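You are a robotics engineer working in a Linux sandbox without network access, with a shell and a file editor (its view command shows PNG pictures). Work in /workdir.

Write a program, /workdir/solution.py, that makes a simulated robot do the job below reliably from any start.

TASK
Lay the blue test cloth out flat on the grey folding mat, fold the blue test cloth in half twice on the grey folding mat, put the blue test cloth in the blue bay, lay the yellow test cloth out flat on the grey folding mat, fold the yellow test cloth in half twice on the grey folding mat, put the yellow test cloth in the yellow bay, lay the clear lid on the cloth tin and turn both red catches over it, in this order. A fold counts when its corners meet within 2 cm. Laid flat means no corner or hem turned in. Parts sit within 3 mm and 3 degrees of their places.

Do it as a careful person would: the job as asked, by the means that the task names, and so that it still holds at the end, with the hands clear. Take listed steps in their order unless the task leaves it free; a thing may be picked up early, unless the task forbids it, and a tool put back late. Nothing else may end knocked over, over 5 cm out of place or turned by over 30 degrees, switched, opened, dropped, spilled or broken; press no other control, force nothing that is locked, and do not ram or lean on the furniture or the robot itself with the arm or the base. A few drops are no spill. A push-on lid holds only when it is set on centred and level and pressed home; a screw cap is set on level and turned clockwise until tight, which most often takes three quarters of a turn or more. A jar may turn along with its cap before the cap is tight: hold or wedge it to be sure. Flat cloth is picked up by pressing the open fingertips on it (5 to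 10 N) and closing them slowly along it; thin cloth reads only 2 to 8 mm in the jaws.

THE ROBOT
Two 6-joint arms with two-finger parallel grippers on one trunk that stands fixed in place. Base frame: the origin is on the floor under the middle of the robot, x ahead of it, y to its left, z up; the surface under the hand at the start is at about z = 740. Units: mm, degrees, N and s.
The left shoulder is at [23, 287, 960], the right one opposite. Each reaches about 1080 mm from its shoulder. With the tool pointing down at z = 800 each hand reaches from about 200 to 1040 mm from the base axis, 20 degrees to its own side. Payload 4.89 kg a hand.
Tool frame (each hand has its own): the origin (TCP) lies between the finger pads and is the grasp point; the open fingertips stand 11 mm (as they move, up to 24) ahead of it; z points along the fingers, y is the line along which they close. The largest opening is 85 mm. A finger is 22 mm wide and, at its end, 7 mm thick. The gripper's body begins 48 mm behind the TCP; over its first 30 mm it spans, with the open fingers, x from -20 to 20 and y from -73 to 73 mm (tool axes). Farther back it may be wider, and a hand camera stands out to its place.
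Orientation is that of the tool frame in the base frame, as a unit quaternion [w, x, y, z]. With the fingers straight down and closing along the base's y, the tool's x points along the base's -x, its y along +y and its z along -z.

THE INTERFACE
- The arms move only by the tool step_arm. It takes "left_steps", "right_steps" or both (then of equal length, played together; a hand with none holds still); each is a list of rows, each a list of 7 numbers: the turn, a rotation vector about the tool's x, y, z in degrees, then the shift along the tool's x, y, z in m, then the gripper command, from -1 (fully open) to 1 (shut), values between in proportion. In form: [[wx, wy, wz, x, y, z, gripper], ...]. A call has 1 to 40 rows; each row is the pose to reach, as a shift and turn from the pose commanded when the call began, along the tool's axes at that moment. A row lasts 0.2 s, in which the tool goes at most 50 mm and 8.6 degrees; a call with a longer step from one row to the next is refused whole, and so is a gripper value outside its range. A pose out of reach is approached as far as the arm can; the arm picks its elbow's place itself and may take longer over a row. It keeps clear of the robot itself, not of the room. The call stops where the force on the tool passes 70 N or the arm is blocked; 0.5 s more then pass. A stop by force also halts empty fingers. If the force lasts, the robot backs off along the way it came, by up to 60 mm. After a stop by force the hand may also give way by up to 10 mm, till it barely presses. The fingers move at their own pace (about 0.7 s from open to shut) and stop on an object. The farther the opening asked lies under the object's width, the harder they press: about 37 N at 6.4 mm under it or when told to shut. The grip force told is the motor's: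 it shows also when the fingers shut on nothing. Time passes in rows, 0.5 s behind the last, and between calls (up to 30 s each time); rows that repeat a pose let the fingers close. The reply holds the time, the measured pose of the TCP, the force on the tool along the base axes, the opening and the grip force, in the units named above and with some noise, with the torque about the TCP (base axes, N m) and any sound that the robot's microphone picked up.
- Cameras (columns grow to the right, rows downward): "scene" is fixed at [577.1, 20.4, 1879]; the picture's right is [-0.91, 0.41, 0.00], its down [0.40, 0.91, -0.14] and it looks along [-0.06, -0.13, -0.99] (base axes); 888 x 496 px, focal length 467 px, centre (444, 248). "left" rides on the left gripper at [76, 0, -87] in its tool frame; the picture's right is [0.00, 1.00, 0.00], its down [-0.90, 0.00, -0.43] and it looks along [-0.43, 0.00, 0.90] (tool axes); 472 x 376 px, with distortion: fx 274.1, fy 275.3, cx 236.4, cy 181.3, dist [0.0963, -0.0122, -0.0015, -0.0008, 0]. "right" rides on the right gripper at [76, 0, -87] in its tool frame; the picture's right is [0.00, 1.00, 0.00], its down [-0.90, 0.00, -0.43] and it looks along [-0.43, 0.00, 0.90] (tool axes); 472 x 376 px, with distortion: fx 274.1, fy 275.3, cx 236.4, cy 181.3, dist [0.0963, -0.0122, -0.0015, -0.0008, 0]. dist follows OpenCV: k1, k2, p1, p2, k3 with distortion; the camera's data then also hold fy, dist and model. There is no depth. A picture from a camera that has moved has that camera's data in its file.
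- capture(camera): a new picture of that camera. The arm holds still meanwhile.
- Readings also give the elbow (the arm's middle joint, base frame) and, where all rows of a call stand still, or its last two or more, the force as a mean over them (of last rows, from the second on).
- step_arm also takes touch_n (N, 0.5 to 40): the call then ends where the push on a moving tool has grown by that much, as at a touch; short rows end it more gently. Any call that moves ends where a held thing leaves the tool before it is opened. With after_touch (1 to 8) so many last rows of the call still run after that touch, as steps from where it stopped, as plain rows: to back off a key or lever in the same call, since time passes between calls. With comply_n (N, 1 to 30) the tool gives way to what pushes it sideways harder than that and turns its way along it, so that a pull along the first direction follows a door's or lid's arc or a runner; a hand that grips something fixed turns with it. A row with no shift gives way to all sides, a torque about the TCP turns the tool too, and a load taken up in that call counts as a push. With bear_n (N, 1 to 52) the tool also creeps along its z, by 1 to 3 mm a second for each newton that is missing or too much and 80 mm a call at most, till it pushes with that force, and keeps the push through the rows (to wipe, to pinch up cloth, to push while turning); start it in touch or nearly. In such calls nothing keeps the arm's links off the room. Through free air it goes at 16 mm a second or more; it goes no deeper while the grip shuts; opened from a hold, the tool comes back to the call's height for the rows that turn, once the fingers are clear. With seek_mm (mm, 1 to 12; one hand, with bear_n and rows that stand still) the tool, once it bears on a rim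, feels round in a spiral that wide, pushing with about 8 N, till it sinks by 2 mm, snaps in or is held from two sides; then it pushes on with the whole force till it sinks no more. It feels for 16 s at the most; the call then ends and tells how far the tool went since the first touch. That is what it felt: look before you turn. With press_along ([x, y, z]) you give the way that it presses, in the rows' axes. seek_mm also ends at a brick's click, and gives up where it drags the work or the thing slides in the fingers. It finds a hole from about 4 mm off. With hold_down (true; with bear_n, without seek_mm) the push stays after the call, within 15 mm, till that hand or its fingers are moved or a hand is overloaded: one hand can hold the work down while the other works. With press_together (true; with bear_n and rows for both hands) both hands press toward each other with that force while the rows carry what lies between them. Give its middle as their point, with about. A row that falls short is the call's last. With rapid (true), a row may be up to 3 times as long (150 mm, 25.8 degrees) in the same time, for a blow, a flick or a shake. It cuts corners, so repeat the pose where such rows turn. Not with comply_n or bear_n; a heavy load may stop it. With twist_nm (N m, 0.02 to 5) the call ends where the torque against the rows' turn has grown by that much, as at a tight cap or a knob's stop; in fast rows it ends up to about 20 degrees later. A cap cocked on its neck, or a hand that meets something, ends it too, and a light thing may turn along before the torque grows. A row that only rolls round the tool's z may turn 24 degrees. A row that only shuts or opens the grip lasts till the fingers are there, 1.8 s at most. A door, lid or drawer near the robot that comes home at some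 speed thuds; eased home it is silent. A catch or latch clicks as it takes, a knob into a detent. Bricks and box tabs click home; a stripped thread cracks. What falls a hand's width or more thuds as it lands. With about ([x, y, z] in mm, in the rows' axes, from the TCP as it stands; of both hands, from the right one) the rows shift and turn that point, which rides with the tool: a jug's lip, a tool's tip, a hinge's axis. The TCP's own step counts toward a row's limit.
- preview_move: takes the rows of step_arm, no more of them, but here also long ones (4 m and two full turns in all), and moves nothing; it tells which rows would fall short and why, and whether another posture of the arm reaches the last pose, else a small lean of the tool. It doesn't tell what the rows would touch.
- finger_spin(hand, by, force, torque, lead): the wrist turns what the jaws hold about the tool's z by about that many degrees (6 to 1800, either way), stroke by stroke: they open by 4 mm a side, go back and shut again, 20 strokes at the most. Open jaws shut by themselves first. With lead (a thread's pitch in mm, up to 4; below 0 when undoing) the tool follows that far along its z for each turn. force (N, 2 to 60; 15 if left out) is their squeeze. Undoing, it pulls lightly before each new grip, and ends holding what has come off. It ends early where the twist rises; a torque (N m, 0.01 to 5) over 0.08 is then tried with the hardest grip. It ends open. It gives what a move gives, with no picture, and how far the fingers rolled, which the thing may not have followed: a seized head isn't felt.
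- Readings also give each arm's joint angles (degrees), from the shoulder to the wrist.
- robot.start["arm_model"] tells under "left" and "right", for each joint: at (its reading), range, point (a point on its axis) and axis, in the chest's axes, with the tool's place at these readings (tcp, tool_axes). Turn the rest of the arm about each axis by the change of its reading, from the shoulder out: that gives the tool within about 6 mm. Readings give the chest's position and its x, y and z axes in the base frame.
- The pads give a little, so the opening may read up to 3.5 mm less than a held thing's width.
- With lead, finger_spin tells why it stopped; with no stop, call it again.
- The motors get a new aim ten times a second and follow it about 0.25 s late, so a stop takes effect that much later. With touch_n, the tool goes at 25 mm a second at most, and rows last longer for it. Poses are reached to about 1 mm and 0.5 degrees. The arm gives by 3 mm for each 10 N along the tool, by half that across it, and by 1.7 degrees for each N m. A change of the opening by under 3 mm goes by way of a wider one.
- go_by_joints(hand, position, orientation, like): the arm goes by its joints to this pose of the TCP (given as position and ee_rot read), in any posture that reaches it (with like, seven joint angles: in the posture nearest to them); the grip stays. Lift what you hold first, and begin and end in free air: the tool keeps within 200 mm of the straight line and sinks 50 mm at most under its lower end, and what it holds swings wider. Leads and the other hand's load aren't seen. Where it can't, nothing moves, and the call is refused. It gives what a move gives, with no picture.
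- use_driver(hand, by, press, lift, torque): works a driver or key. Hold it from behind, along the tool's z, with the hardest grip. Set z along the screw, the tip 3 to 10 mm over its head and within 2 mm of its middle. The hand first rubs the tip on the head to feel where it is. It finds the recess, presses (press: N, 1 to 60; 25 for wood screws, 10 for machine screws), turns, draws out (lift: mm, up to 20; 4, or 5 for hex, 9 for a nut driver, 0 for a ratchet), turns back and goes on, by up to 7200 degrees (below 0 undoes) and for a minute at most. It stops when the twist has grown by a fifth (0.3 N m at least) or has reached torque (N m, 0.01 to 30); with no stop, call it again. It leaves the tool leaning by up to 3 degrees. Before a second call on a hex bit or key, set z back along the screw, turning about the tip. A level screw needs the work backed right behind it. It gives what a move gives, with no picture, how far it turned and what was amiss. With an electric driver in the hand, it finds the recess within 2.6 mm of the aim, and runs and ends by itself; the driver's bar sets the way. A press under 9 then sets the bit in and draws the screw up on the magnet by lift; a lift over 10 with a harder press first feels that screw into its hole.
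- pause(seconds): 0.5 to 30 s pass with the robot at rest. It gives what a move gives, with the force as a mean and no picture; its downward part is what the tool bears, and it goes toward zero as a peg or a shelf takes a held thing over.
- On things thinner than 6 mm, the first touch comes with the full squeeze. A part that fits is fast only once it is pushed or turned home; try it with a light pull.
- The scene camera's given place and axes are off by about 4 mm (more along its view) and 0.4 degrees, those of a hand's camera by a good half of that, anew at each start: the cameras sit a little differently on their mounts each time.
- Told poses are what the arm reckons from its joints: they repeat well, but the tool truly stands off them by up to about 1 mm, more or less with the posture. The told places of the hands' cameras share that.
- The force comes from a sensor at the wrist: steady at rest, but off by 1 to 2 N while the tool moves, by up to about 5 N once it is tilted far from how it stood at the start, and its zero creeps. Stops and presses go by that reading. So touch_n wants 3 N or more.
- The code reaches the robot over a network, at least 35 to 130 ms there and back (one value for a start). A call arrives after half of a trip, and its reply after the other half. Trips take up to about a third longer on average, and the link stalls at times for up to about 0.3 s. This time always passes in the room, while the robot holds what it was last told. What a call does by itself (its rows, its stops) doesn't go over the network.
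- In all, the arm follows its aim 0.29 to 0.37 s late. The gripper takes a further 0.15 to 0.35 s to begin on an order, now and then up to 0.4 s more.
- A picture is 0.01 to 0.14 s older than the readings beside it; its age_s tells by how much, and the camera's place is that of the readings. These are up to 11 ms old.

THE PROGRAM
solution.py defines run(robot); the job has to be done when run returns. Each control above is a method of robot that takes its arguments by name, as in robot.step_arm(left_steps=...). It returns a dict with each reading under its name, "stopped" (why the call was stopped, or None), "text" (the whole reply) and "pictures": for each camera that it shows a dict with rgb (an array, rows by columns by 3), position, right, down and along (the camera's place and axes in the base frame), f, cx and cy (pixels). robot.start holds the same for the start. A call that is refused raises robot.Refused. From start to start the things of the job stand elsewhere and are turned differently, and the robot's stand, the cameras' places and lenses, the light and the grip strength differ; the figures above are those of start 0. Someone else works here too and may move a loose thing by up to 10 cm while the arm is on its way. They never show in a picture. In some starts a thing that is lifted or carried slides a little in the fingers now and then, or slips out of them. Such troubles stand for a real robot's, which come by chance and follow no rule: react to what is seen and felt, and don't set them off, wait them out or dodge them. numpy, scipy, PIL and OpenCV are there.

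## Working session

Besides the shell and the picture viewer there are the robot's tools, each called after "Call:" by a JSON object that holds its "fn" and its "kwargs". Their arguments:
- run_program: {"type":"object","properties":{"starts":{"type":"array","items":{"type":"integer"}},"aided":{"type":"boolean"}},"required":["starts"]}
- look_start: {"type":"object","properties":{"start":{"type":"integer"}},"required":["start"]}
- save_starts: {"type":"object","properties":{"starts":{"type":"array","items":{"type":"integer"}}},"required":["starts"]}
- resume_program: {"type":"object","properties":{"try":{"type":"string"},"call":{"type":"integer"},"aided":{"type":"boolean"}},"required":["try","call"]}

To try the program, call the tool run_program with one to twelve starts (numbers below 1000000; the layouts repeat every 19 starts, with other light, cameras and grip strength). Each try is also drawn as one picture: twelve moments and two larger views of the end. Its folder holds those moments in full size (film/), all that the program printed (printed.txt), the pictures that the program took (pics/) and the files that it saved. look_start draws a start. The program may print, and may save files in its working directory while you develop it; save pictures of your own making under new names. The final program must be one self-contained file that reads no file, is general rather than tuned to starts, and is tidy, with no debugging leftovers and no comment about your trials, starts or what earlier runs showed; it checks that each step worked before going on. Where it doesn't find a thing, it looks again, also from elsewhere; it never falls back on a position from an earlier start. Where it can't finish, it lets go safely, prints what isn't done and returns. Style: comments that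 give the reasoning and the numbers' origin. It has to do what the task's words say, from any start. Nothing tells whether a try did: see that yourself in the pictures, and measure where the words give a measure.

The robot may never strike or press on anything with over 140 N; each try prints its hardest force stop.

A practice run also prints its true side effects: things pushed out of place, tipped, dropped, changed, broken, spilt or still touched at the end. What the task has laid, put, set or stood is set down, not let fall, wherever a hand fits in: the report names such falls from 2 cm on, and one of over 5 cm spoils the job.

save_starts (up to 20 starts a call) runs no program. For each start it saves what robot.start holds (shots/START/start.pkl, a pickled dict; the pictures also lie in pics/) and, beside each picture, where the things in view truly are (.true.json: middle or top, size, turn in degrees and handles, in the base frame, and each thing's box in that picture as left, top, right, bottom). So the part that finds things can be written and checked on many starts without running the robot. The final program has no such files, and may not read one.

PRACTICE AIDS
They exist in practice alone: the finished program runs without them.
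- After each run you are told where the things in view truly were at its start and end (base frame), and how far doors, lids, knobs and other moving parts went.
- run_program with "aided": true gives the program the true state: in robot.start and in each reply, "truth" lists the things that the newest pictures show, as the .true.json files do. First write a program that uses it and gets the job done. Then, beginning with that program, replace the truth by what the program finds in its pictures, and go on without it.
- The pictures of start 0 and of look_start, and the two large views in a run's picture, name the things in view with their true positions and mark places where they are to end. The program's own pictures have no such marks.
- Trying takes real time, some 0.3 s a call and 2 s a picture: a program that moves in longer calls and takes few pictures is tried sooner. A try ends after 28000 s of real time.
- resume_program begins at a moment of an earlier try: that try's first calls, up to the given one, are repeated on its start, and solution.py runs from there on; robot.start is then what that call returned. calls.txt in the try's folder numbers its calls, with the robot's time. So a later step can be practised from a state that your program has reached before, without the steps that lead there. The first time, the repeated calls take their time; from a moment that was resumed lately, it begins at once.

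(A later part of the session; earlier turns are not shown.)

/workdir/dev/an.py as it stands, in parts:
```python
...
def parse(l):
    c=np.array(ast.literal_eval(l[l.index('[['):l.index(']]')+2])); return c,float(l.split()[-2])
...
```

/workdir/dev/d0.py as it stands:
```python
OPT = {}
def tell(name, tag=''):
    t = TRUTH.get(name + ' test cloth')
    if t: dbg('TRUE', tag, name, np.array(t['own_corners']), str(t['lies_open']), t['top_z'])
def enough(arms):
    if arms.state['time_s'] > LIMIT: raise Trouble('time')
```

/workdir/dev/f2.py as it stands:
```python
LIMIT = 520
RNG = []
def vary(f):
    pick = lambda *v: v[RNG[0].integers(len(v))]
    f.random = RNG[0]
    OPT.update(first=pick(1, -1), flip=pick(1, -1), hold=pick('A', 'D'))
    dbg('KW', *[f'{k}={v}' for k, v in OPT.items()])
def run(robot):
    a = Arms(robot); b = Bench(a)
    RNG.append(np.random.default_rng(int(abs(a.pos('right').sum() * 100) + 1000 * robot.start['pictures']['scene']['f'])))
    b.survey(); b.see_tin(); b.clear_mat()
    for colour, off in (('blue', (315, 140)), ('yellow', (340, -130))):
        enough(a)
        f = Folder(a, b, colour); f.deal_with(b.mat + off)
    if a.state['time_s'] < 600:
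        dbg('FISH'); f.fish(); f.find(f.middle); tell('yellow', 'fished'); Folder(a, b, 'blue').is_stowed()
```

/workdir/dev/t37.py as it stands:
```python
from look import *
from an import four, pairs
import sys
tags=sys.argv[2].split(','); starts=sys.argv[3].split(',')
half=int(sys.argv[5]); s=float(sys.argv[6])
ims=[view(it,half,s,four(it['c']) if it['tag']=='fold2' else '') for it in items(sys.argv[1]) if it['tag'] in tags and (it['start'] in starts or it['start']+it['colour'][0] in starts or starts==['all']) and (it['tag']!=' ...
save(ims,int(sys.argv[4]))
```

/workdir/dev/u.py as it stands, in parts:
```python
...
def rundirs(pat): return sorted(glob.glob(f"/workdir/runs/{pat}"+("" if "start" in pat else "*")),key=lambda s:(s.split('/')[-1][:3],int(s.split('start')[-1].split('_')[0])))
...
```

```bash
cd /workdir/dev; grep -B3 -A4 "STOP" ../runs/065_start155/log.txt | grep -v touch_n | cut -c1-330 | head -60; echo; grep -A24 "^FISH" ../runs/065_start149/log.txt | cut -c1-260; grep -B6 -A3 "limit" ../runs/065_start145/log.txt | cut -c1-300;  grep -B3 -A3 "out of reach" ../runs/065_start146/log.txt | cut -c1-400
```

```text
[33 139s t=63.3] step_arm 2  l:[619.6, -50.0, 786.8] F[-0.9, -0.8, -0.3] T[0.12, -0.13] g2.2/32.8 r:[537.2, -166.1, 786.9] F[-0.4, -0.2, -0.2] T[0.03, -0.06] g1.9/33.2
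GRIP 2.2 1.9
[34 154s t=66.2] step_arm 11  l:[744.0, -12.9, 1046.0] F[-1.5, -0.3, 0.5] T[0.04, -0.22] g2.2/32.7 r:[744.9, -146.6, 1045.5] F[-1.1, -0.3, 0.5] T[0.03, -0.16] g1.9/33.0
WIDTH 251.3 2.0 2.2 1.9
[36 196s t=74.7] step_arm 16  l:[480.8, 45.0, 777.5] F[-0.4, -0.8, 0.3] T[-0.05, -0.07] g2.2/32.9 r:[480.4, -206.7, 778.6] F[-1.5, 1.1, 0.7] T[0.06, -0.21] g1.9/32.8
[37 206s t=77.3] step_arm 6  l:[450.8, 45.7, 847.2] F[-0.3, -0.7, -0.3] T[0.1, -0.04] g28.5/0.1 r:[450.2, -207.2, 849.0] F[-0.3, -0.7, 0.0] T[0.1, -0.04] g28.1/0.1
[38 209s t=80.0] step_arm 10  l:[476.8, 206.8, 1021.1] F[-0.6, 0.0, -0.6] T[0.0, -0.1] g28.5/0.1 r:[607.9, -78.4, 1101.6] F[-1.4, -0.8, 0.7] T[0.11, -0.22] g85.1/0.0
--
[43 230s t=90.0] step_arm 2  l:[611.2, -78.6, 787.0] F[-1.0, -0.3, -0.5] T[0.05, -0.15] g1.9/33.0 r:[477.8, -176.4, 786.9] F[-0.7, -0.3, 0.4] T[0.04, -0.09] g1.9/11.2
GRIP 1.9 1.9
[44 240s t=92.9] step_arm 11  l:[404.4, -2.5, 1044.6] F[-0.2, -0.3, 0.6] T[0.04, -0.02] g1.9/33.0 r:[406.0, -157.5, 1045.7] F[-0.5, -0.1, 0.1] T[0.02, -0.07] g1.9/11.8
WIDTH 212.8 2.2 1.9 1.9
[46 262s t=100.0] step_arm 17  l:[711.3, 27.0, 779.4] F[-0.9, -1.9, 3.8] T[0.09, -0.19] g1.9/33.1 r:[710.6, -188.5, 778.2] F[-0.5, -0.3, 1.7] T[0.03, -0.04] g1.9/11.0
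[47 269s t=102.2] step_arm 6  l:[740.5, 27.2, 847.6] F[-1.1, -0.2, -0.6] T[0.03, -0.17] g28.1/0.1 r:[740.4, -188.7, 847.8] F[-1.0, -0.3, 0.0] T[0.03, -0.14] g28.1/0.0
[48 273s t=105.5] step_arm 13  l:[476.3, 208.4, 1018.9] F[-1.1, 0.2, 0.8] T[-0.01, -0.19] g28.1/0.0 r:[605.4, -79.9, 1102.4] F[-1.0, -0.3, 0.6] T[0.03, -0.14] g85.1/0.0
--
[72 388s t=151.9] step_arm 7  l:[582.6, -28.7, 767.2] F[-0.3, -0.9, 5.9] T[0.12, 0.17] g45.1/1.0
FELT left 5.5
[73 405s t=155.8] step_arm 9  l:[582.2, -27.3, 768.2] F[-1.4, 2.2, 2.9] T[0.13, -0.03] g0.0/25.0 r:[584.3, -159.1, 767.6] F[-1.1, 0.0, 0.7] T[0.0, -0.12] g1.5/29.7
[74 412s t=157.1] step_arm 2  l:[582.2, -28.3, 785.2] F[-0.9, -0.1, -0.4] T[0.04, -0.1] g0.0/24.8 r:[584.2, -159.0, 784.6] F[-1.1, 0.1, 0.1] T[-0.01, -0.15] g1.5/29.7 STOP stopped in row 2 (left hand): the held thing left the tool; the comman
GRIP 1.5 0.0
[75 419s t=158.2] step_arm 2  l:[582.2, -28.1, 768.5] F[-1.1, -0.1, -0.4] T[0.03, -0.13] g0.0/25.1 r:[583.8, -159.1, 768.7] F[-0.5, -0.1, 0.8] T[0.04, -0.05] g1.5/29.4
[76 433s t=161.4] step_arm 8  l:[582.5, -28.2, 766.3] F[-3.4, 2.3, 6.6] T[0.14, -0.06] g45.5/1.1 r:[583.6, -159.2, 764.9] F[-0.8, -0.2, 5.5] T[-0.04, 0.02] g45.5/0.2
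[77 437s t=162.9] step_arm 4  l:[582.5, -29.0, 835.1] F[-1.0, -0.3, -1.6] T[0.01, -0.12] g45.1/0.0 r:[584.5, -159.1, 834.4] F[-1.2, -0.2, -0.5] T[0.02, -0.15] g45.5/0.1
--
[94 553s t=201.3] step_arm 2  l:[652.3, -28.3, 786.6] F[0.2, -0.5, 0.4] T[0.07, 0.02] g1.9/31.7 r:[544.8, -82.9, 787.1] F[-0.3, -0.1, 0.6] T[0.01, -0.01] g1.9/22.9
GRIP 1.9 1.9
[95 573s t=204.6] step_arm 13  l:[745.8, -24.3, 1044.0] F[-1.4, -0.4, 0.6] T[0.05, -0.21] g1.9/31.0 r:[745.0, -137.3, 1044.9] F[-0.5, 0.0, 0.2] T[-0.01, -0.05] g1.9/23.3
WIDTH 135.8 1.6 1.9 1.9
[97 598s t=210.3] step_arm 16  l:[480.2, -13.0, 778.7] F[-0.9, -0.8, 2.0] T[0.02, -0.1] g1.9/30.7 r:[479.8, -148.6, 779.2] F[-0.5, -0.6, 2.4] T[-0.06, -0.04] g1.9/22.9
[98 604s t=212.6] step_arm 6  l:[450.9, -13.2, 848.6] F[-1.1, -0.7, -0.9] T[0.08, -0.15] g28.1/0.0 r:[449.7, -148.3, 848.0] F[-0.5, -0.4, -0.5] T[0.05, -0.07] g28.1/0.2
[99 609s t=216.5] step_arm 16  l:[474.3, 207.3, 1019.5] F[-0.2, -0.2, -0.4] T[0.03, -0.04] g28.1/0.0 r:[607.6, -80.3, 1102.9] F[-1.4, -0.2, 0.6] T[0.02, -0.21] g85.1/0.1
--
[104 642s t=226.1] step_arm 2  l:[674.3, -4.3, 786.3] F[0.0, -0.5, -1.3] T[0.06, 0.01] g1.5/32.7 r:[659.7, -152.7, 787.1] F[-0.8, -0.1, 0.4] T[0.02, -0.12] g1.9/32.0
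GRIP 1.5 1.9
[105 657s t=229.4] step_arm 12  l:[405.9, -8.7, 1045.3] F[-0.8, -0.1, -0.1] T[0.01, -0.09] g1.5/32.6 r:[405.2, -151.9, 1044.5] F[-0.7, 0.3, 0.3] T[-0.06, -0.06] g1.9/32.3
WIDTH 188.5 2.0 1.5 1.9
[108 692s t=237.0] step_arm 17  l:[711.4, 17.4, 779.4] F[-0.8, 0.0, 0.9] T[0.0, -0.09] g1.5/33.0 r:[711.3, -173.8, 779.3] F[-1.0, -0.1, 0.9] T[-0.01, -0.07] g1.9/32.7
[109 698s t=239.3] step_arm 6  l:[741.8, 16.9, 849.1] F[-0.5, -0.4, -1.3] T[0.04, -0.07] g27.8/0.1 r:[740.4, -174.2, 848.7] F[-0.6, 0.1, 0.0] T[-0.01, -0.07] g28.1/0.1
[110 701s t=242.6] step_arm 13  l:[475.8, 208.0, 1020.2] F[-0.7, -0.9, -0.3] T[0.13, -0.11] g27.8/0.1 r:[606.3, -79.6, 1103.1] F[-1.0, -0.5, 0.9] T[0.06, -0.16] g84.7/0.1
--
[118 729s t=259.2] step_arm 5  l:[457.9, -119.9, 765.0] F[-1.7, 1.0, 6.9] T[0.09, -0.02] g45.1/0.9 r:[707.0, -86.0, 764.8] F[-1.0, -0.5, 4.4] T[0.02, -0.01] g45.1/0.9
FELT left 6.8
FELT right 3.8
[119 741s t=263.4] step_arm 9  l:[458.1, -119.4, 768.3] F[-1.1, -0.9, -0.1] T[0.14, -0.16] g0.0/23.8 r:[707.4, -85.4, 768.3] F[-0.8, -0.4, 0.7] T[0.04, -0.07] g1.9/31.5 STOP stopped in row 9 (left hand): the held thing left the tool; the comman
[120 744s t=264.5] step_arm 2  l:[457.7, -119.0, 786.5] F[-0.5, 0.4, -0.1] T[-0.06, -0.07] g0.0/23.8 r:[707.1, -85.2, 786.3] F[-0.9, -0.1, 0.1] T[0.01, -0.09] g1.9/31.3
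GRIP 0.0 1.9
[121 749s t=266.8] step_arm 5  l:[457.4, -119.0, 856.7] F[-0.7, -0.5, 0.3] T[0.07, -0.1] g28.1/0.0 r:[706.7, -85.5, 856.5] F[-0.3, -0.8, 0.4] T[0.11, -0.03] g28.1/0.0
REDO
--
[129 773s t=279.1] step_arm 2  l:[460.0, -24.2, 786.9] F[0.0, -0.5, -0.3] T[0.08, -0.01] g1.9/27.6 r:[684.2, -4.9, 786.3] F[-0.5, -0.3, 0.0] T[0.02, -0.04] g1.9/33.0
GRIP 1.9 1.9
[130 789s t=282.9] step_arm 16  l:[405.6, 29.6, 1045.2] F[-0.1, -0.4, -0.1] T[0.05, -0.01] g1.9/27.6 r:[405.0, -187.9, 1045.3] F[0.0, -0.3, 0.6] T[0.05, 0.01] g1.9/33.0
WIDTH 223.1 1.2 1.9 1.9
[132 814s t=288.4] step_arm 17  l:[709.6, 31.8, 777.2] F[-0.9, -1.0, 0.0] T[0.13, -0.13] g1.9/27.9 r:[711.3, -192.9, 779.1] F[-0.6, 0.0, 0.1] T[0.0, -0.07] g1.9/33.3
[133 819s t=291.1] step_arm 6  l:[739.6, 33.0, 847.0] F[-0.5, -0.5, -0.2] T[0.06, -0.07] g28.1/0.1 r:[741.1, -193.1, 848.8] F[-0.6, -0.6, 0.8] T[0.07, -0.06] g28.1/0.0
[134 823s t=294.7] step_arm 15  l:[475.1, 205.7, 1019.5] F[-0.5, 0.0, 0.1] T[0.0, -0.08] g28.1/0.1 r:[606.4, -80.2, 1103.0] F[-1.0, -0.3, 0.7] T[0.02, -0.13] g85.1/0.1
--
[158 952s t=341.2] step_arm 7  l:[583.9, -28.6, 767.3] F[-1.7, -1.0, 7.1] T[0.25, 0.13] g45.5/1.5
FELT left 6.9

FISH
[209 1966s t=525.0] step_arm 6  r:[489.7, -391.3, 1016.9] F[-1.2, -0.2, -0.1] T[0.02, -0.18] g85.0/0.0
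[210 1967s t=None] capture  {'camera': 'right'}
[211 1970s t=527.6] step_arm 8  r:[579.1, -439.5, 787.7] F[-1.1, -0.4, 0.0] T[0.05, -0.17] g45.2/0.0
[212 1972s t=529.2] step_arm 4  r:[578.3, -438.2, 774.4] F[-0.8, -0.2, 0.2] T[0.03, -0.13] g45.2/0.1
FELT right 0.2
[213 1974s t=530.6] step_arm 3  r:[578.1, -438.3, 772.4] F[-0.6, -0.2, 0.1] T[0.03, -0.11] g45.2/0.1
FELT right 0.1
[214 1976s t=532.0] step_arm 3  r:[578.1, -438.2, 770.4] F[-1.0, -0.1, -0.1] T[0.01, -0.16] g45.2/0.1
FELT right -0.1
[215 1978s t=533.3] step_arm 3  r:[578.2, -438.3, 768.4] F[-1.5, -0.4, -0.2] T[0.05, -0.24] g45.2/0.1
FELT right -0.2
[216 1984s t=534.5] step_arm 9  r:[579.2, -438.0, 770.2] F[-1.1, -0.6, 1.8] T[0.07, -0.15] g42.5/0.0 STOP stopped in row 2 (right hand): the force on the tool passed its limit 
[217 2002s t=537.0] step_arm 9  r:[579.6, -438.5, 772.0] F[0.7, -0.1, 6.3] T[0.09, -0.15] g4.3/2.6
[218 2016s t=538.9] step_arm 2  r:[578.0, -437.8, 786.4] F[-1.2, -0.2, -0.6] T[0.02, -0.19] g2.0/19.6
GRIP 2.0
[219 2068s t=546.6] step_arm 34  r:[444.6, -254.1, 788.6] F[0.3, 0.3, -0.8] T[-0.01, -0.02] g2.0/19.8
[220 2077s t=549.2] step_arm 6  r:[444.4, -283.9, 857.7] F[0.1, 0.0, -1.7] T[0.04, -0.05] g28.1/0.0
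[221 2082s t=553.4] step_arm 17  r:[490.8, -391.7, 1016.2] F[-1.1, -0.2, -0.5] T[0.0, -0.17] g85.0/0.0
[222 2083s t=None] capture  {'camera': 'right'}
[223 2086s t=556.0] step_arm 8  r:[577.4, -437.8, 788.2] F[-0.8, -0.3, -0.1] T[0.03, -0.14] g45.2/0.0
[224 2088s t=557.6] step_arm 4  r:[577.8, -438.9, 773.7] F[-1.3, -0.3, 0.3] T[0.05, -0.19] g45.2/0.1
FELT right 0.4
[225 2089s t=559.0] step_arm 3  r:[577.9, -438.7, 771.6] F[-1.3, -0.1, -0.1] T[0.0, -0.22] g45.2/0.1
FELT right 0.0
CHOICE quad room 57.9
PAIR [381.3, -121.4] [4.8, 208.9] spin 1.3 ahead -1.0 88.2 88.2
[68 295s t=148.8] step_arm 16  l:[359.8, -15.8, 788.5] F[0.2, 0.7, 1.0] T[-0.09, 0.03] g50.0/0.0 r:[353.2, -225.6, 788.9] F[0.0, 0.1, 0.1] T[-0.05, 0.0] g50.5/0.1
[69 298s t=150.5] step_arm 5  l:[358.5, -16.3, 763.7] F[0.8, 0.7, 3.2] T[-0.09, 0.01] g50.0/0.0 r:[353.4, -225.3, 763.3] F[-0.4, -0.7, 2.3] T[-0.09, 0.07] g50.5/0.8
FELT left 2.2
FELT right 2.2
[70 305s t=152.1] step_arm 9  l:[366.8, -16.9, 767.0] F[1.1, 0.1, 4.6] T[-0.04, 0.0] g5.7/1.0 r:[360.6, -224.4, 767.0] F[-0.2, 0.1, 1.6] T[-0.02, -0.05] g12.7/0.0 STOP stopped in row 5 (right hand): the force on the tool passed its limit 
[71 313s t=153.6] step_arm 4  l:[381.6, -16.6, 766.7] F[-3.9, 0.4, 6.7] T[0.01, 0.01] g1.9/30.8 r:[377.2, -226.3, 766.6] F[-1.0, 0.6, 1.7] T[0.02, 0.04] g1.9/30.6
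[72 317s t=154.8] step_arm 2  l:[381.7, -16.4, 786.5] F[0.0, 0.2, 0.1] T[-0.02, 0.0] g1.9/30.4 r:[377.2, -226.1, 786.1] F[-0.1, -0.5, -0.3] T[0.05, -0.03] g1.9/31.2
GRIP 1.9 1.9
FLAWS 30.0 [157.3, 97.2, 172.3, 187.4] [13.9, 12.7, 8.7, 8.4] [1.4, 17.7, 11.7, 14.6]
CHOICE points room 28.4
PAIR [558.8, -125.2] [-114.1, 60.7] spin -62.0 ahead 1.0 -59.4 147.0
[149 1171s t=351.7] step_arm 22  l:[520.4, -76.1, 845.2] F[0.9, 0.7, 0.2] T[-0.08, 0.15] g49.9/0.0 r:[629.3, -132.8, 843.5] F[0.5, -0.2, 0.3] T[0.03, 0.07] g50.3/0.1 | left hand out of reach, approached as far as the arm can: row 19 (row 19: the arm would meet the other arm; short by 6.0 mm and 1.0 degrees)
[150 1174s t=353.9] step_arm 5  l:[520.6, -75.7, 915.6] F[0.4, -0.3, -0.1] T[0.04, 0.08] g28.1/0.1 r:[629.7, -132.7, 913.8] F[-0.1, 0.6, -0.1] T[-0.07, -0.02] g28.5/0.0
[151 1181s t=359.1] step_arm 21  l:[424.2, 256.8, 1019.0] F[0.3, -0.8, 0.1] T[0.09, 0.08] g28.1/0.1 r:[556.8, -80.0, 1103.0] F[-0.5, 0.1, 1.2] T[-0.01, -0.1] g85.0/0.1
[152 1182s t=None] capture  {'camera': 'right'}
```

```bash
cd /workdir/dev; cat > t51.py <<'E'
# fold 1: grip line against the true middle line, and the resulting offsets (upper minus lower layer)
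import sys,re,ast,numpy as np
from u import rundirs
from an import parse,four
np.set_printoptions(linewidth=200,suppress=True)
R=[]
for run in sys.argv[1].split(','):
  for d in rundirs(run):
    L=open(d+'/log.txt').read().split('\n'); fresh=False
    for i,l in enumerate(L):
        if 'step_arm' in l: prev=l
        if l.startswith('MOUNT'): mount=l
        if l.startswith('GRIP'): pts=[ast.literal_eval(x) for x in re.findall(r'[lr]:(\[[^\]]*\])',prev)]
        if l.startswith('TRUE'):
            tag=l.split()[1]; c=parse(l)[0]
            if tag=='fold1' and fresh and len(pts)==2:
                o=np.argsort(flat[:,0]); near=sorted(o[:2],key=lambda k:flat[k,1]); far=sorted(o[2:],key=lambda k:flat[k,1])
                e=[pts[0][1]-flat[near,1].mean(),pts[1][1]-flat[far,1].mean()]
                dn,df=c[near[1],:2]-c[near[0],:2],c[far[1],:2]-c[far[0],:2]
                yaw=np.degrees(np.arctan2(*(flat[far,:2].mean(0)-flat[near,:2].mean(0))[::-1]))
                R.append([*e,*dn,*df,yaw]); print(d.split('runs/')[1].replace('_start','_')+l.split()[2][0],'grip err',np.round(e,1),'near',dn,'far',df,'yaw %.1f'%yaw,'z',flat[near+far,2]-742)
            fresh=tag[:2]=='it' or tag in('smooth','iron')
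            if fresh: flat=c
R=np.array(R); print(R.mean(0).round(1),R.std(0).round(1)); print(np.corrcoef(R.T).round(2))
E
python3 t51.py 065; python3 t37.py 065 fold1 153b,155b,149b,144y,151b,154b 6 160 1.3
```

```text
065_144b grip err [0.8 1.2] near [ 5. -3.] far [2. 2.] yaw 0.8 z [1. 1. 4. 1.]
065_144y grip err [1.7 1.4] near [5. 0.] far [8. 8.] yaw -3.5 z [1. 1. 1. 1.]
065_145b grip err [-0.8  0.1] near [2. 1.] far [ 0. -2.] yaw -0.7 z [1. 1. 1. 9.]
065_145y grip err [-5.   1.3] near [1. 3.] far [ 5. -3.] yaw -4.2 z [1. 1. 1. 1.]
065_146b grip err [-3.7 -0.8] near [ 4. -2.] far [ 0. -2.] yaw -8.5 z [2. 5. 4. 3.]
065_147b grip err [2.7 2.5] near [2. 0.] far [-4. -3.] yaw -0.4 z [1. 2. 1. 1.]
065_148b grip err [-4.7  1.4] near [2. 3.] far [ 0. -2.] yaw 0.0 z [1. 1. 1. 1.]
065_149b grip err [-0.7 -3.4] near [ 9. -1.] far [11.  2.] yaw 6.9 z [5. 1. 7. 1.]
065_149y grip err [-5.   3.1] near [-1.  1.] far [-4.  4.] yaw -7.7 z [25.  1.  3.  2.]
065_150b grip err [-1.1  1.9] near [-1.  0.] far [-1.  2.] yaw -2.7 z [1. 1. 2. 1.]
065_151b grip err [-0.1  2.9] near [ 4. -2.] far [-2. -2.] yaw 0.5 z [3. 1. 1. 1.]
065_151b grip err [ 0.7 -1.2] near [4. 1.] far [ 3. -1.] yaw -0.1 z [1. 1. 6. 1.]
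065_152b grip err [-4.5 -1.6] near [2. 1.] far [5. 0.] yaw -0.4 z [1. 1. 1. 1.]
065_153b grip err [-0.3  7.4] near [-7.  9.] far [-9. -7.] yaw -1.2 z [ 1.  1.  1. 16.]
065_153b grip err [6.1 3.4] near [ 8. -8.] far [ 9. 12.] yaw 0.7 z [18. 10.  1.  1.]
065_154b grip err [ 1.  -1.6] near [ 5. -2.] far [-4. -1.] yaw -1.4 z [1. 7. 2. 3.]
065_154b grip err [-1.2 -1.2] near [ 5. -1.] far [ 4. -2.] yaw 4.7 z [ 1. 10.  1.  5.]
065_155b grip err [-2.4  2.8] near [-5.  0.] far [-4. -2.] yaw 2.4 z [12.  1.  1.  1.]
065_155b grip err [-2.3  1.8] near [-4.  1.] far [-5. -2.] yaw -0.9 z [1. 1. 1. 1.]
[-1.   1.1  2.1  0.1  0.7  0.1 -0.8] [2.8 2.4 4.1 3.2 5.2 4.2 3.5]
[[ 1.    0.15  0.41 -0.51  0.2   0.46  0.33]
 [ 0.15  1.   -0.63  0.34 -0.55 -0.06 -0.25]
 [ 0.41 -0.63  1.   -0.7   0.77  0.53  0.27]
 [-0.51  0.34 -0.7   1.   -0.48 -0.68 -0.15]
 [ 0.2  -0.55  0.77 -0.48  1.    0.62  0.31]
 [ 0.46 -0.06  0.53 -0.68  0.62  1.   -0.04]
 [ 0.33 -0.25  0.27 -0.15  0.31 -0.04  1.  ]]
14
```

View /workdir/dev/v/s.jpg

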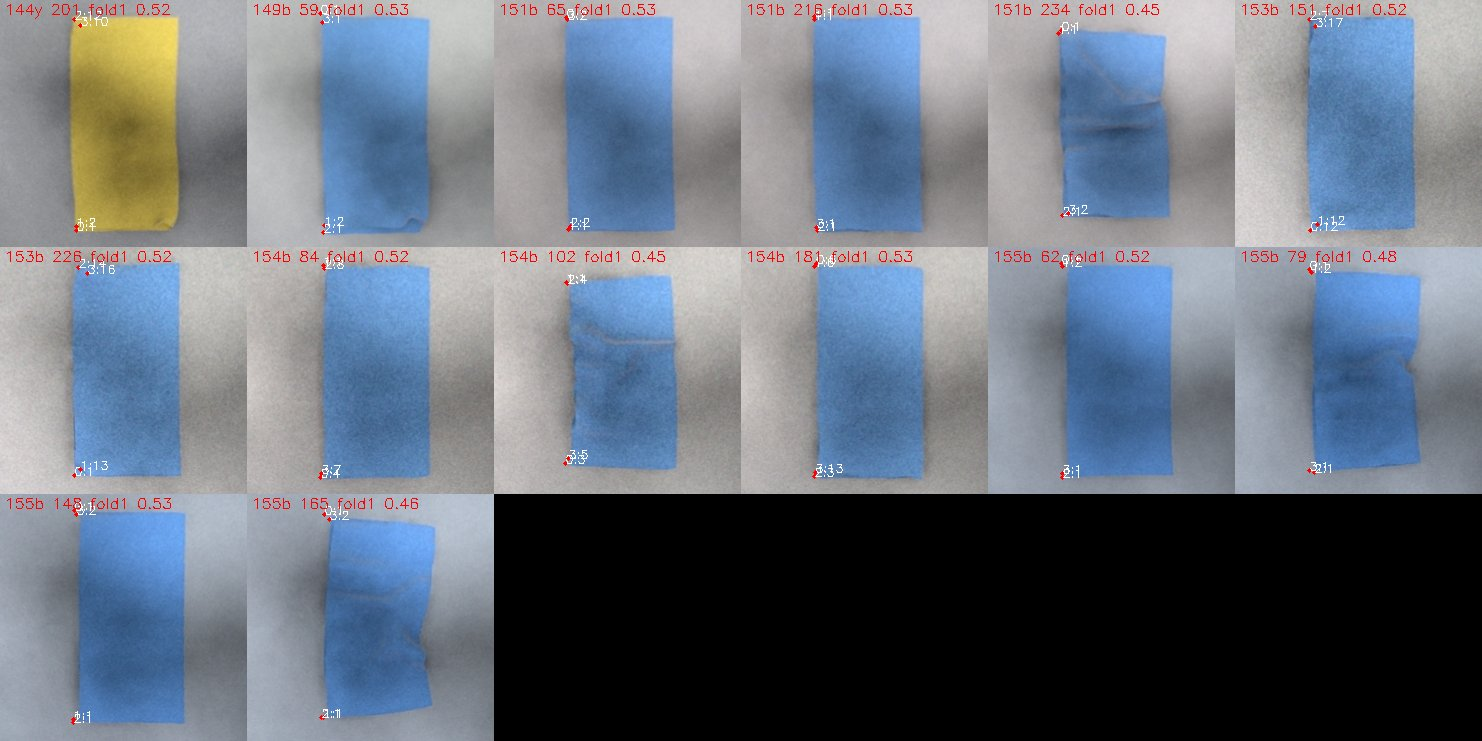

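```bash
cd /workdir/dev; wc -l p1_base.py p2_see.py p3_bench.py p4_cloth.py d0.py f2.py z_log.py; cat p1_base.py
```

```text
  234 p1_base.py
  291 p2_see.py
  240 p3_bench.py
  667 p4_cloth.py
    6 d0.py
   16 f2.py
   46 z_log.py
 1500 total
import itertools

import cv2
import numpy as np
from scipy import ndimage, optimize
from scipy.spatial.transform import Rotation

HANDS = ("left", "right")
SIDE = {"left": 1.0, "right": -1.0}          # sign of y on the hand's own side
OTHER = {"left": "right", "right": "left"}
TABLE_Z = 740.0
MAT_Z = 742.0
UP = np.array([0.0, 0.0, 1.0])


class Trouble(Exception):
    """A step did not work."""


def vec(*values):
    return np.array(values, float)


def at(xy, z):
    return vec(xy[0], xy[1], z)


def norm(v):
    return float(np.linalg.norm(v))


def unit(v):
    return np.asarray(v, float) / max(norm(v), 1e-9)


def heading(v):
    return float(np.degrees(np.arctan2(v[1], v[0])))


def way(degrees):
    return vec(np.cos(np.radians(degrees)), np.sin(np.radians(degrees)))


def left_of(v):
    return vec(-v[1], v[0])


def wrap(degrees, period=360.0):
    return (degrees + period / 2) % period - period / 2


def turn(axis, degrees):
    return Rotation.from_rotvec(unit(axis) * degrees, degrees=True).as_matrix()


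def down(yaw=0.0, lean=None):
    """Tool axes with the fingers down, closing across the heading `yaw`.

    `lean` is a level vector: the fingertips swing that way by its length in degrees.
    """
    axes = turn(UP, yaw) @ np.diag([-1.0, 1.0, -1.0])
    if lean is not None and norm(lean) > 0:
        axes = turn(vec(lean[1], -lean[0], 0), norm(lean)) @ axes
    return axes


def attitude(hand, place, axes):
    """The yaw and lean that give these axes. The yaw is taken on the turn that the wrist can make there.

    The last joint swings 175 degrees either way from the arm's own heading; the arm's plane passes
    through its base axis at (60, 420) and 133 mm beside the tool (arm_model).
    """
    lean = unit(axes[:2, 2]) * np.degrees(np.arccos(np.clip(-axes[2, 2], -1, 1)))
    x = down(0, lean).T @ axes[:, 0]
    reach = place[:2] - vec(60, 420 * SIDE[hand])
    middle = heading(reach) + SIDE[hand] * np.degrees(np.arcsin(133 / max(norm(reach), 200)))
    return middle + wrap(heading((x[0], -x[1])) - middle), lean


def tip_length(gap):
    """How far the fingertips stand ahead of the TCP: 24 mm shut and 11 mm open, on a 57 mm link."""
    return 24.8 - 57.15 * (1 - np.sqrt(1 - (gap / 114.3 - 0.1) ** 2))


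def tips(place, axes, gap, step=None):
    """The way point that puts the fingertips, not the TCP, at this place."""
    return place - axes[:, 2] * tip_length(gap), axes, gap, step


def eye(place, height, yaw=0.0, lean=-10.0):
    """The way point from which a hand's camera, `height` above a place, has it in the part that no finger hides.

    The camera rides at (76, 0, -87) on the tool, and that part's middle lies 16 degrees off the tool's axis.
    """
    axes = down(yaw, way(yaw) * lean)
    ray = down(yaw, way(yaw) * (lean + 16))[:, 2]
    return place + ray * height / ray[2] - axes @ vec(76, 0, -87), axes, 85


class Picture:
    """A camera's picture with its geometry."""

    def __init__(self, data, mount=np.zeros(6)):
        """`mount` corrects the told place (mm) and axes (degrees), both along the camera's own axes."""
        self.data = data
        self.rgb = np.ascontiguousarray(data["rgb"])
        told = np.array([data["right"], data["down"], data["along"]], float)
        self.position = np.array(data["position"], float) + mount[:3] @ told
        self.axes = Rotation.from_rotvec(mount[3:], degrees=True).as_matrix() @ told
        self.matrix = np.array([[data["f"], 0, data["cx"]], [0, data.get("fy", data["f"]), data["cy"]], [0, 0, 1]])
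        self.dist = np.array(data.get("dist", [0] * 5), float)

    def project(self, points):
        local = (np.asarray(points, float) - self.position) @ self.axes.T
        depth = np.maximum(local[..., 2], 1e-3)
        x, y = np.clip(local[..., 0] / depth, -2, 2), np.clip(local[..., 1] / depth, -2, 2)
        k1, k2, p1, p2, k3 = self.dist
        r2 = x * x + y * y
        gain = 1 + r2 * (k1 + r2 * (k2 + r2 * k3))
        u = x * gain + 2 * p1 * x * y + p2 * (r2 + 2 * x * x)
        v = y * gain + 2 * p2 * x * y + p1 * (r2 + 2 * y * y)
        return np.stack([u, v], -1) * np.diag(self.matrix)[:2] + self.matrix[:2, 2]

    def on_plane(self, pixels, z):
        """The level places of the points at height z that these pixels show."""
        pixels = np.asarray(pixels, float)
        flat = cv2.undistortPoints(pixels.reshape(-1, 1, 2), self.matrix, self.dist).reshape(-1, 2)
        rays = np.c_[flat, np.ones(len(flat))] @ self.axes
        places = self.position[:2] + rays[:, :2] * ((z - self.position[2]) / rays[:, 2:])
        return places.reshape(pixels.shape)


class Arms:
    """Absolute moves of one or both hands, on top of step_arm's relative rows."""

    def __init__(self, robot):
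        self.robot = robot
        self.state = dict(robot.start)
        self.order = {h: 0.0 if self.gap(h) < 10 else min(85.0, round(self.gap(h))) for h in HANDS}
        self.aim = {h: None for h in HANDS}
        self.mount = {camera: np.zeros(6) for camera in (*HANDS, "scene")}

    def note(self, reply):
        self.state.update(reply)
        return reply

    def pos(self, hand):
        return np.array(self.state[hand + "_position"], float)

    def rot(self, hand):
        w, x, y, z = self.state[hand + "_ee_rot"]
        return Rotation.from_quat([x, y, z, w]).as_matrix()

    def gap(self, hand):
        return self.state[hand + "_finger_gap"]

    def force(self, hand):
        return np.array(self.state[hand + "_ft_force"], float)

    def look(self, camera):
        return Picture(self.note(self.robot.capture(camera=camera))["pictures"][camera], self.mount[camera])

    def origin(self, hand, pressed):
        """The pose that rows count from. A hand that presses stands off its aim, so the aim is used then."""
        return self.aim[hand] if pressed and self.aim[hand] else (self.pos(hand), self.rot(hand))

    def play(self, poses, pressed=False, **options):
        """Run absolute poses (place, axes, gap), one a row; False if the call ended early."""
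        for first in range(0, len(next(iter(poses.values()))), 40):
            rows = {}
            for hand, chunk in poses.items():
                place, axes = self.origin(hand, pressed)
                rows[hand + "_steps"] = [
                    [*Rotation.from_matrix(axes.T @ r).as_rotvec(degrees=True), *(axes.T @ (p - place) / 1000), 1 - g / 42.5]
                    for p, r, g in chunk[first:first + 40]]
            reply = self.note(self.robot.step_arm(**rows, **options))
            ends = {hand: chunk[first:first + 40][-1] for hand, chunk in poses.items()}
            done = not reply["stopped"] and all(norm(self.pos(h) - end[0]) < 10 for h, end in ends.items())
            for hand, end in ends.items():
                self.order[hand], self.aim[hand] = end[2], end[:2] if done else None
            if not done:
                return False
        return True

    def move(self, paths, step=45.0, pressed=False, **options):
        """Take the hands together through way points (place, axes, gap, mm a row); None keeps a value."""
        now = {h: (*self.origin(h, pressed), self.order[h]) for h in paths}
        poses = {h: [] for h in paths}
        for index in range(max(len(path) for path in paths.values())):
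            legs, count = {}, 1
            for hand, path in paths.items():
                point = (tuple(path[index]) if index < len(path) else ()) + (None,) * 4
                goal = tuple(old if new is None else new for old, new in zip(now[hand], point))
                ends = [np.r_[place, np.hstack(attitude(hand, place, axes))] for place, axes, _ in (now[hand], goal)]
                leg = ends[1] - ends[0]
                # A row may hold 50 mm and 8.6 degrees.
                count = max(count, int(np.ceil(norm(leg[:3]) / (point[3] or step))), int(np.ceil((abs(leg[3]) + norm(leg[4:])) / 8.3)))
                legs[hand] = goal, ends
            for hand, (goal, ends) in legs.items():
                poses[hand] += [(row[:3], down(row[3], row[4:]), goal[2]) for row in np.linspace(*ends, count + 1)[1:]]
                now[hand] = goal
        return self.play(poses, pressed, **options)

    def go(self, hand, place=None, axes=None, gap=None, **options):
        return self.move({hand: [(place, axes, gap)]}, **options)

    def view(self, hand, pose, **others):
        """Go to a pose and look. A picture may be 0.14 s older than its pose, so the hand first comes to rest."""
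        self.move({hand: [pose, (), ()], **{other: [point] for other, point in others.items()}})
        return self.look(hand)

    def strain(self, hand, path):
        """Degrees by which a path comes too near the stretched elbow or the wrist's end stop; 0 if it is easy."""
        model = self.robot.start["arm_model"][hand]
        points, axes, known = (np.array(model[key], float) for key in ("point", "axis", "at"))
        joints = np.array(self.state[hand + "_joint angles"], float)
        worst = 0.0
        for place, goal, *_ in path:
            # Newton steps from the last posture follow the same branch as the moving arm.
            for _ in range(25):
                rot, shift, columns = np.eye(3), np.array(self.state["chest position"], float), []
                for point, axis, step in zip(points, axes, Rotation.from_rotvec(axes * (joints - known)[:, None], degrees=True).as_matrix()):
                    columns.append((rot @ point + shift, rot @ axis))
                    rot, shift = rot @ step, shift + rot @ (point - step @ point)
                tcp = rot @ model["tcp"] + shift
                error = np.r_[(place - tcp) / 300, Rotation.from_matrix(goal @ (rot @ np.transpose(model["tool_axes"])).T).as_rotvec()]
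                if norm(error) < 0.005:
                    break
                through, about = np.array(columns).transpose(1, 0, 2)
                jacobian = np.c_[np.cross(about, tcp - through) / 300, about].T
                change = jacobian.T @ np.linalg.solve(jacobian @ jacobian.T + 0.002 * np.eye(6), error)
                joints += np.degrees(change) * min(1.0, 0.6 / norm(change))
            worst = max(worst, 18 - joints[3], abs(joints[6]) - 167, 300 * norm(error) - 2)
        return worst
```

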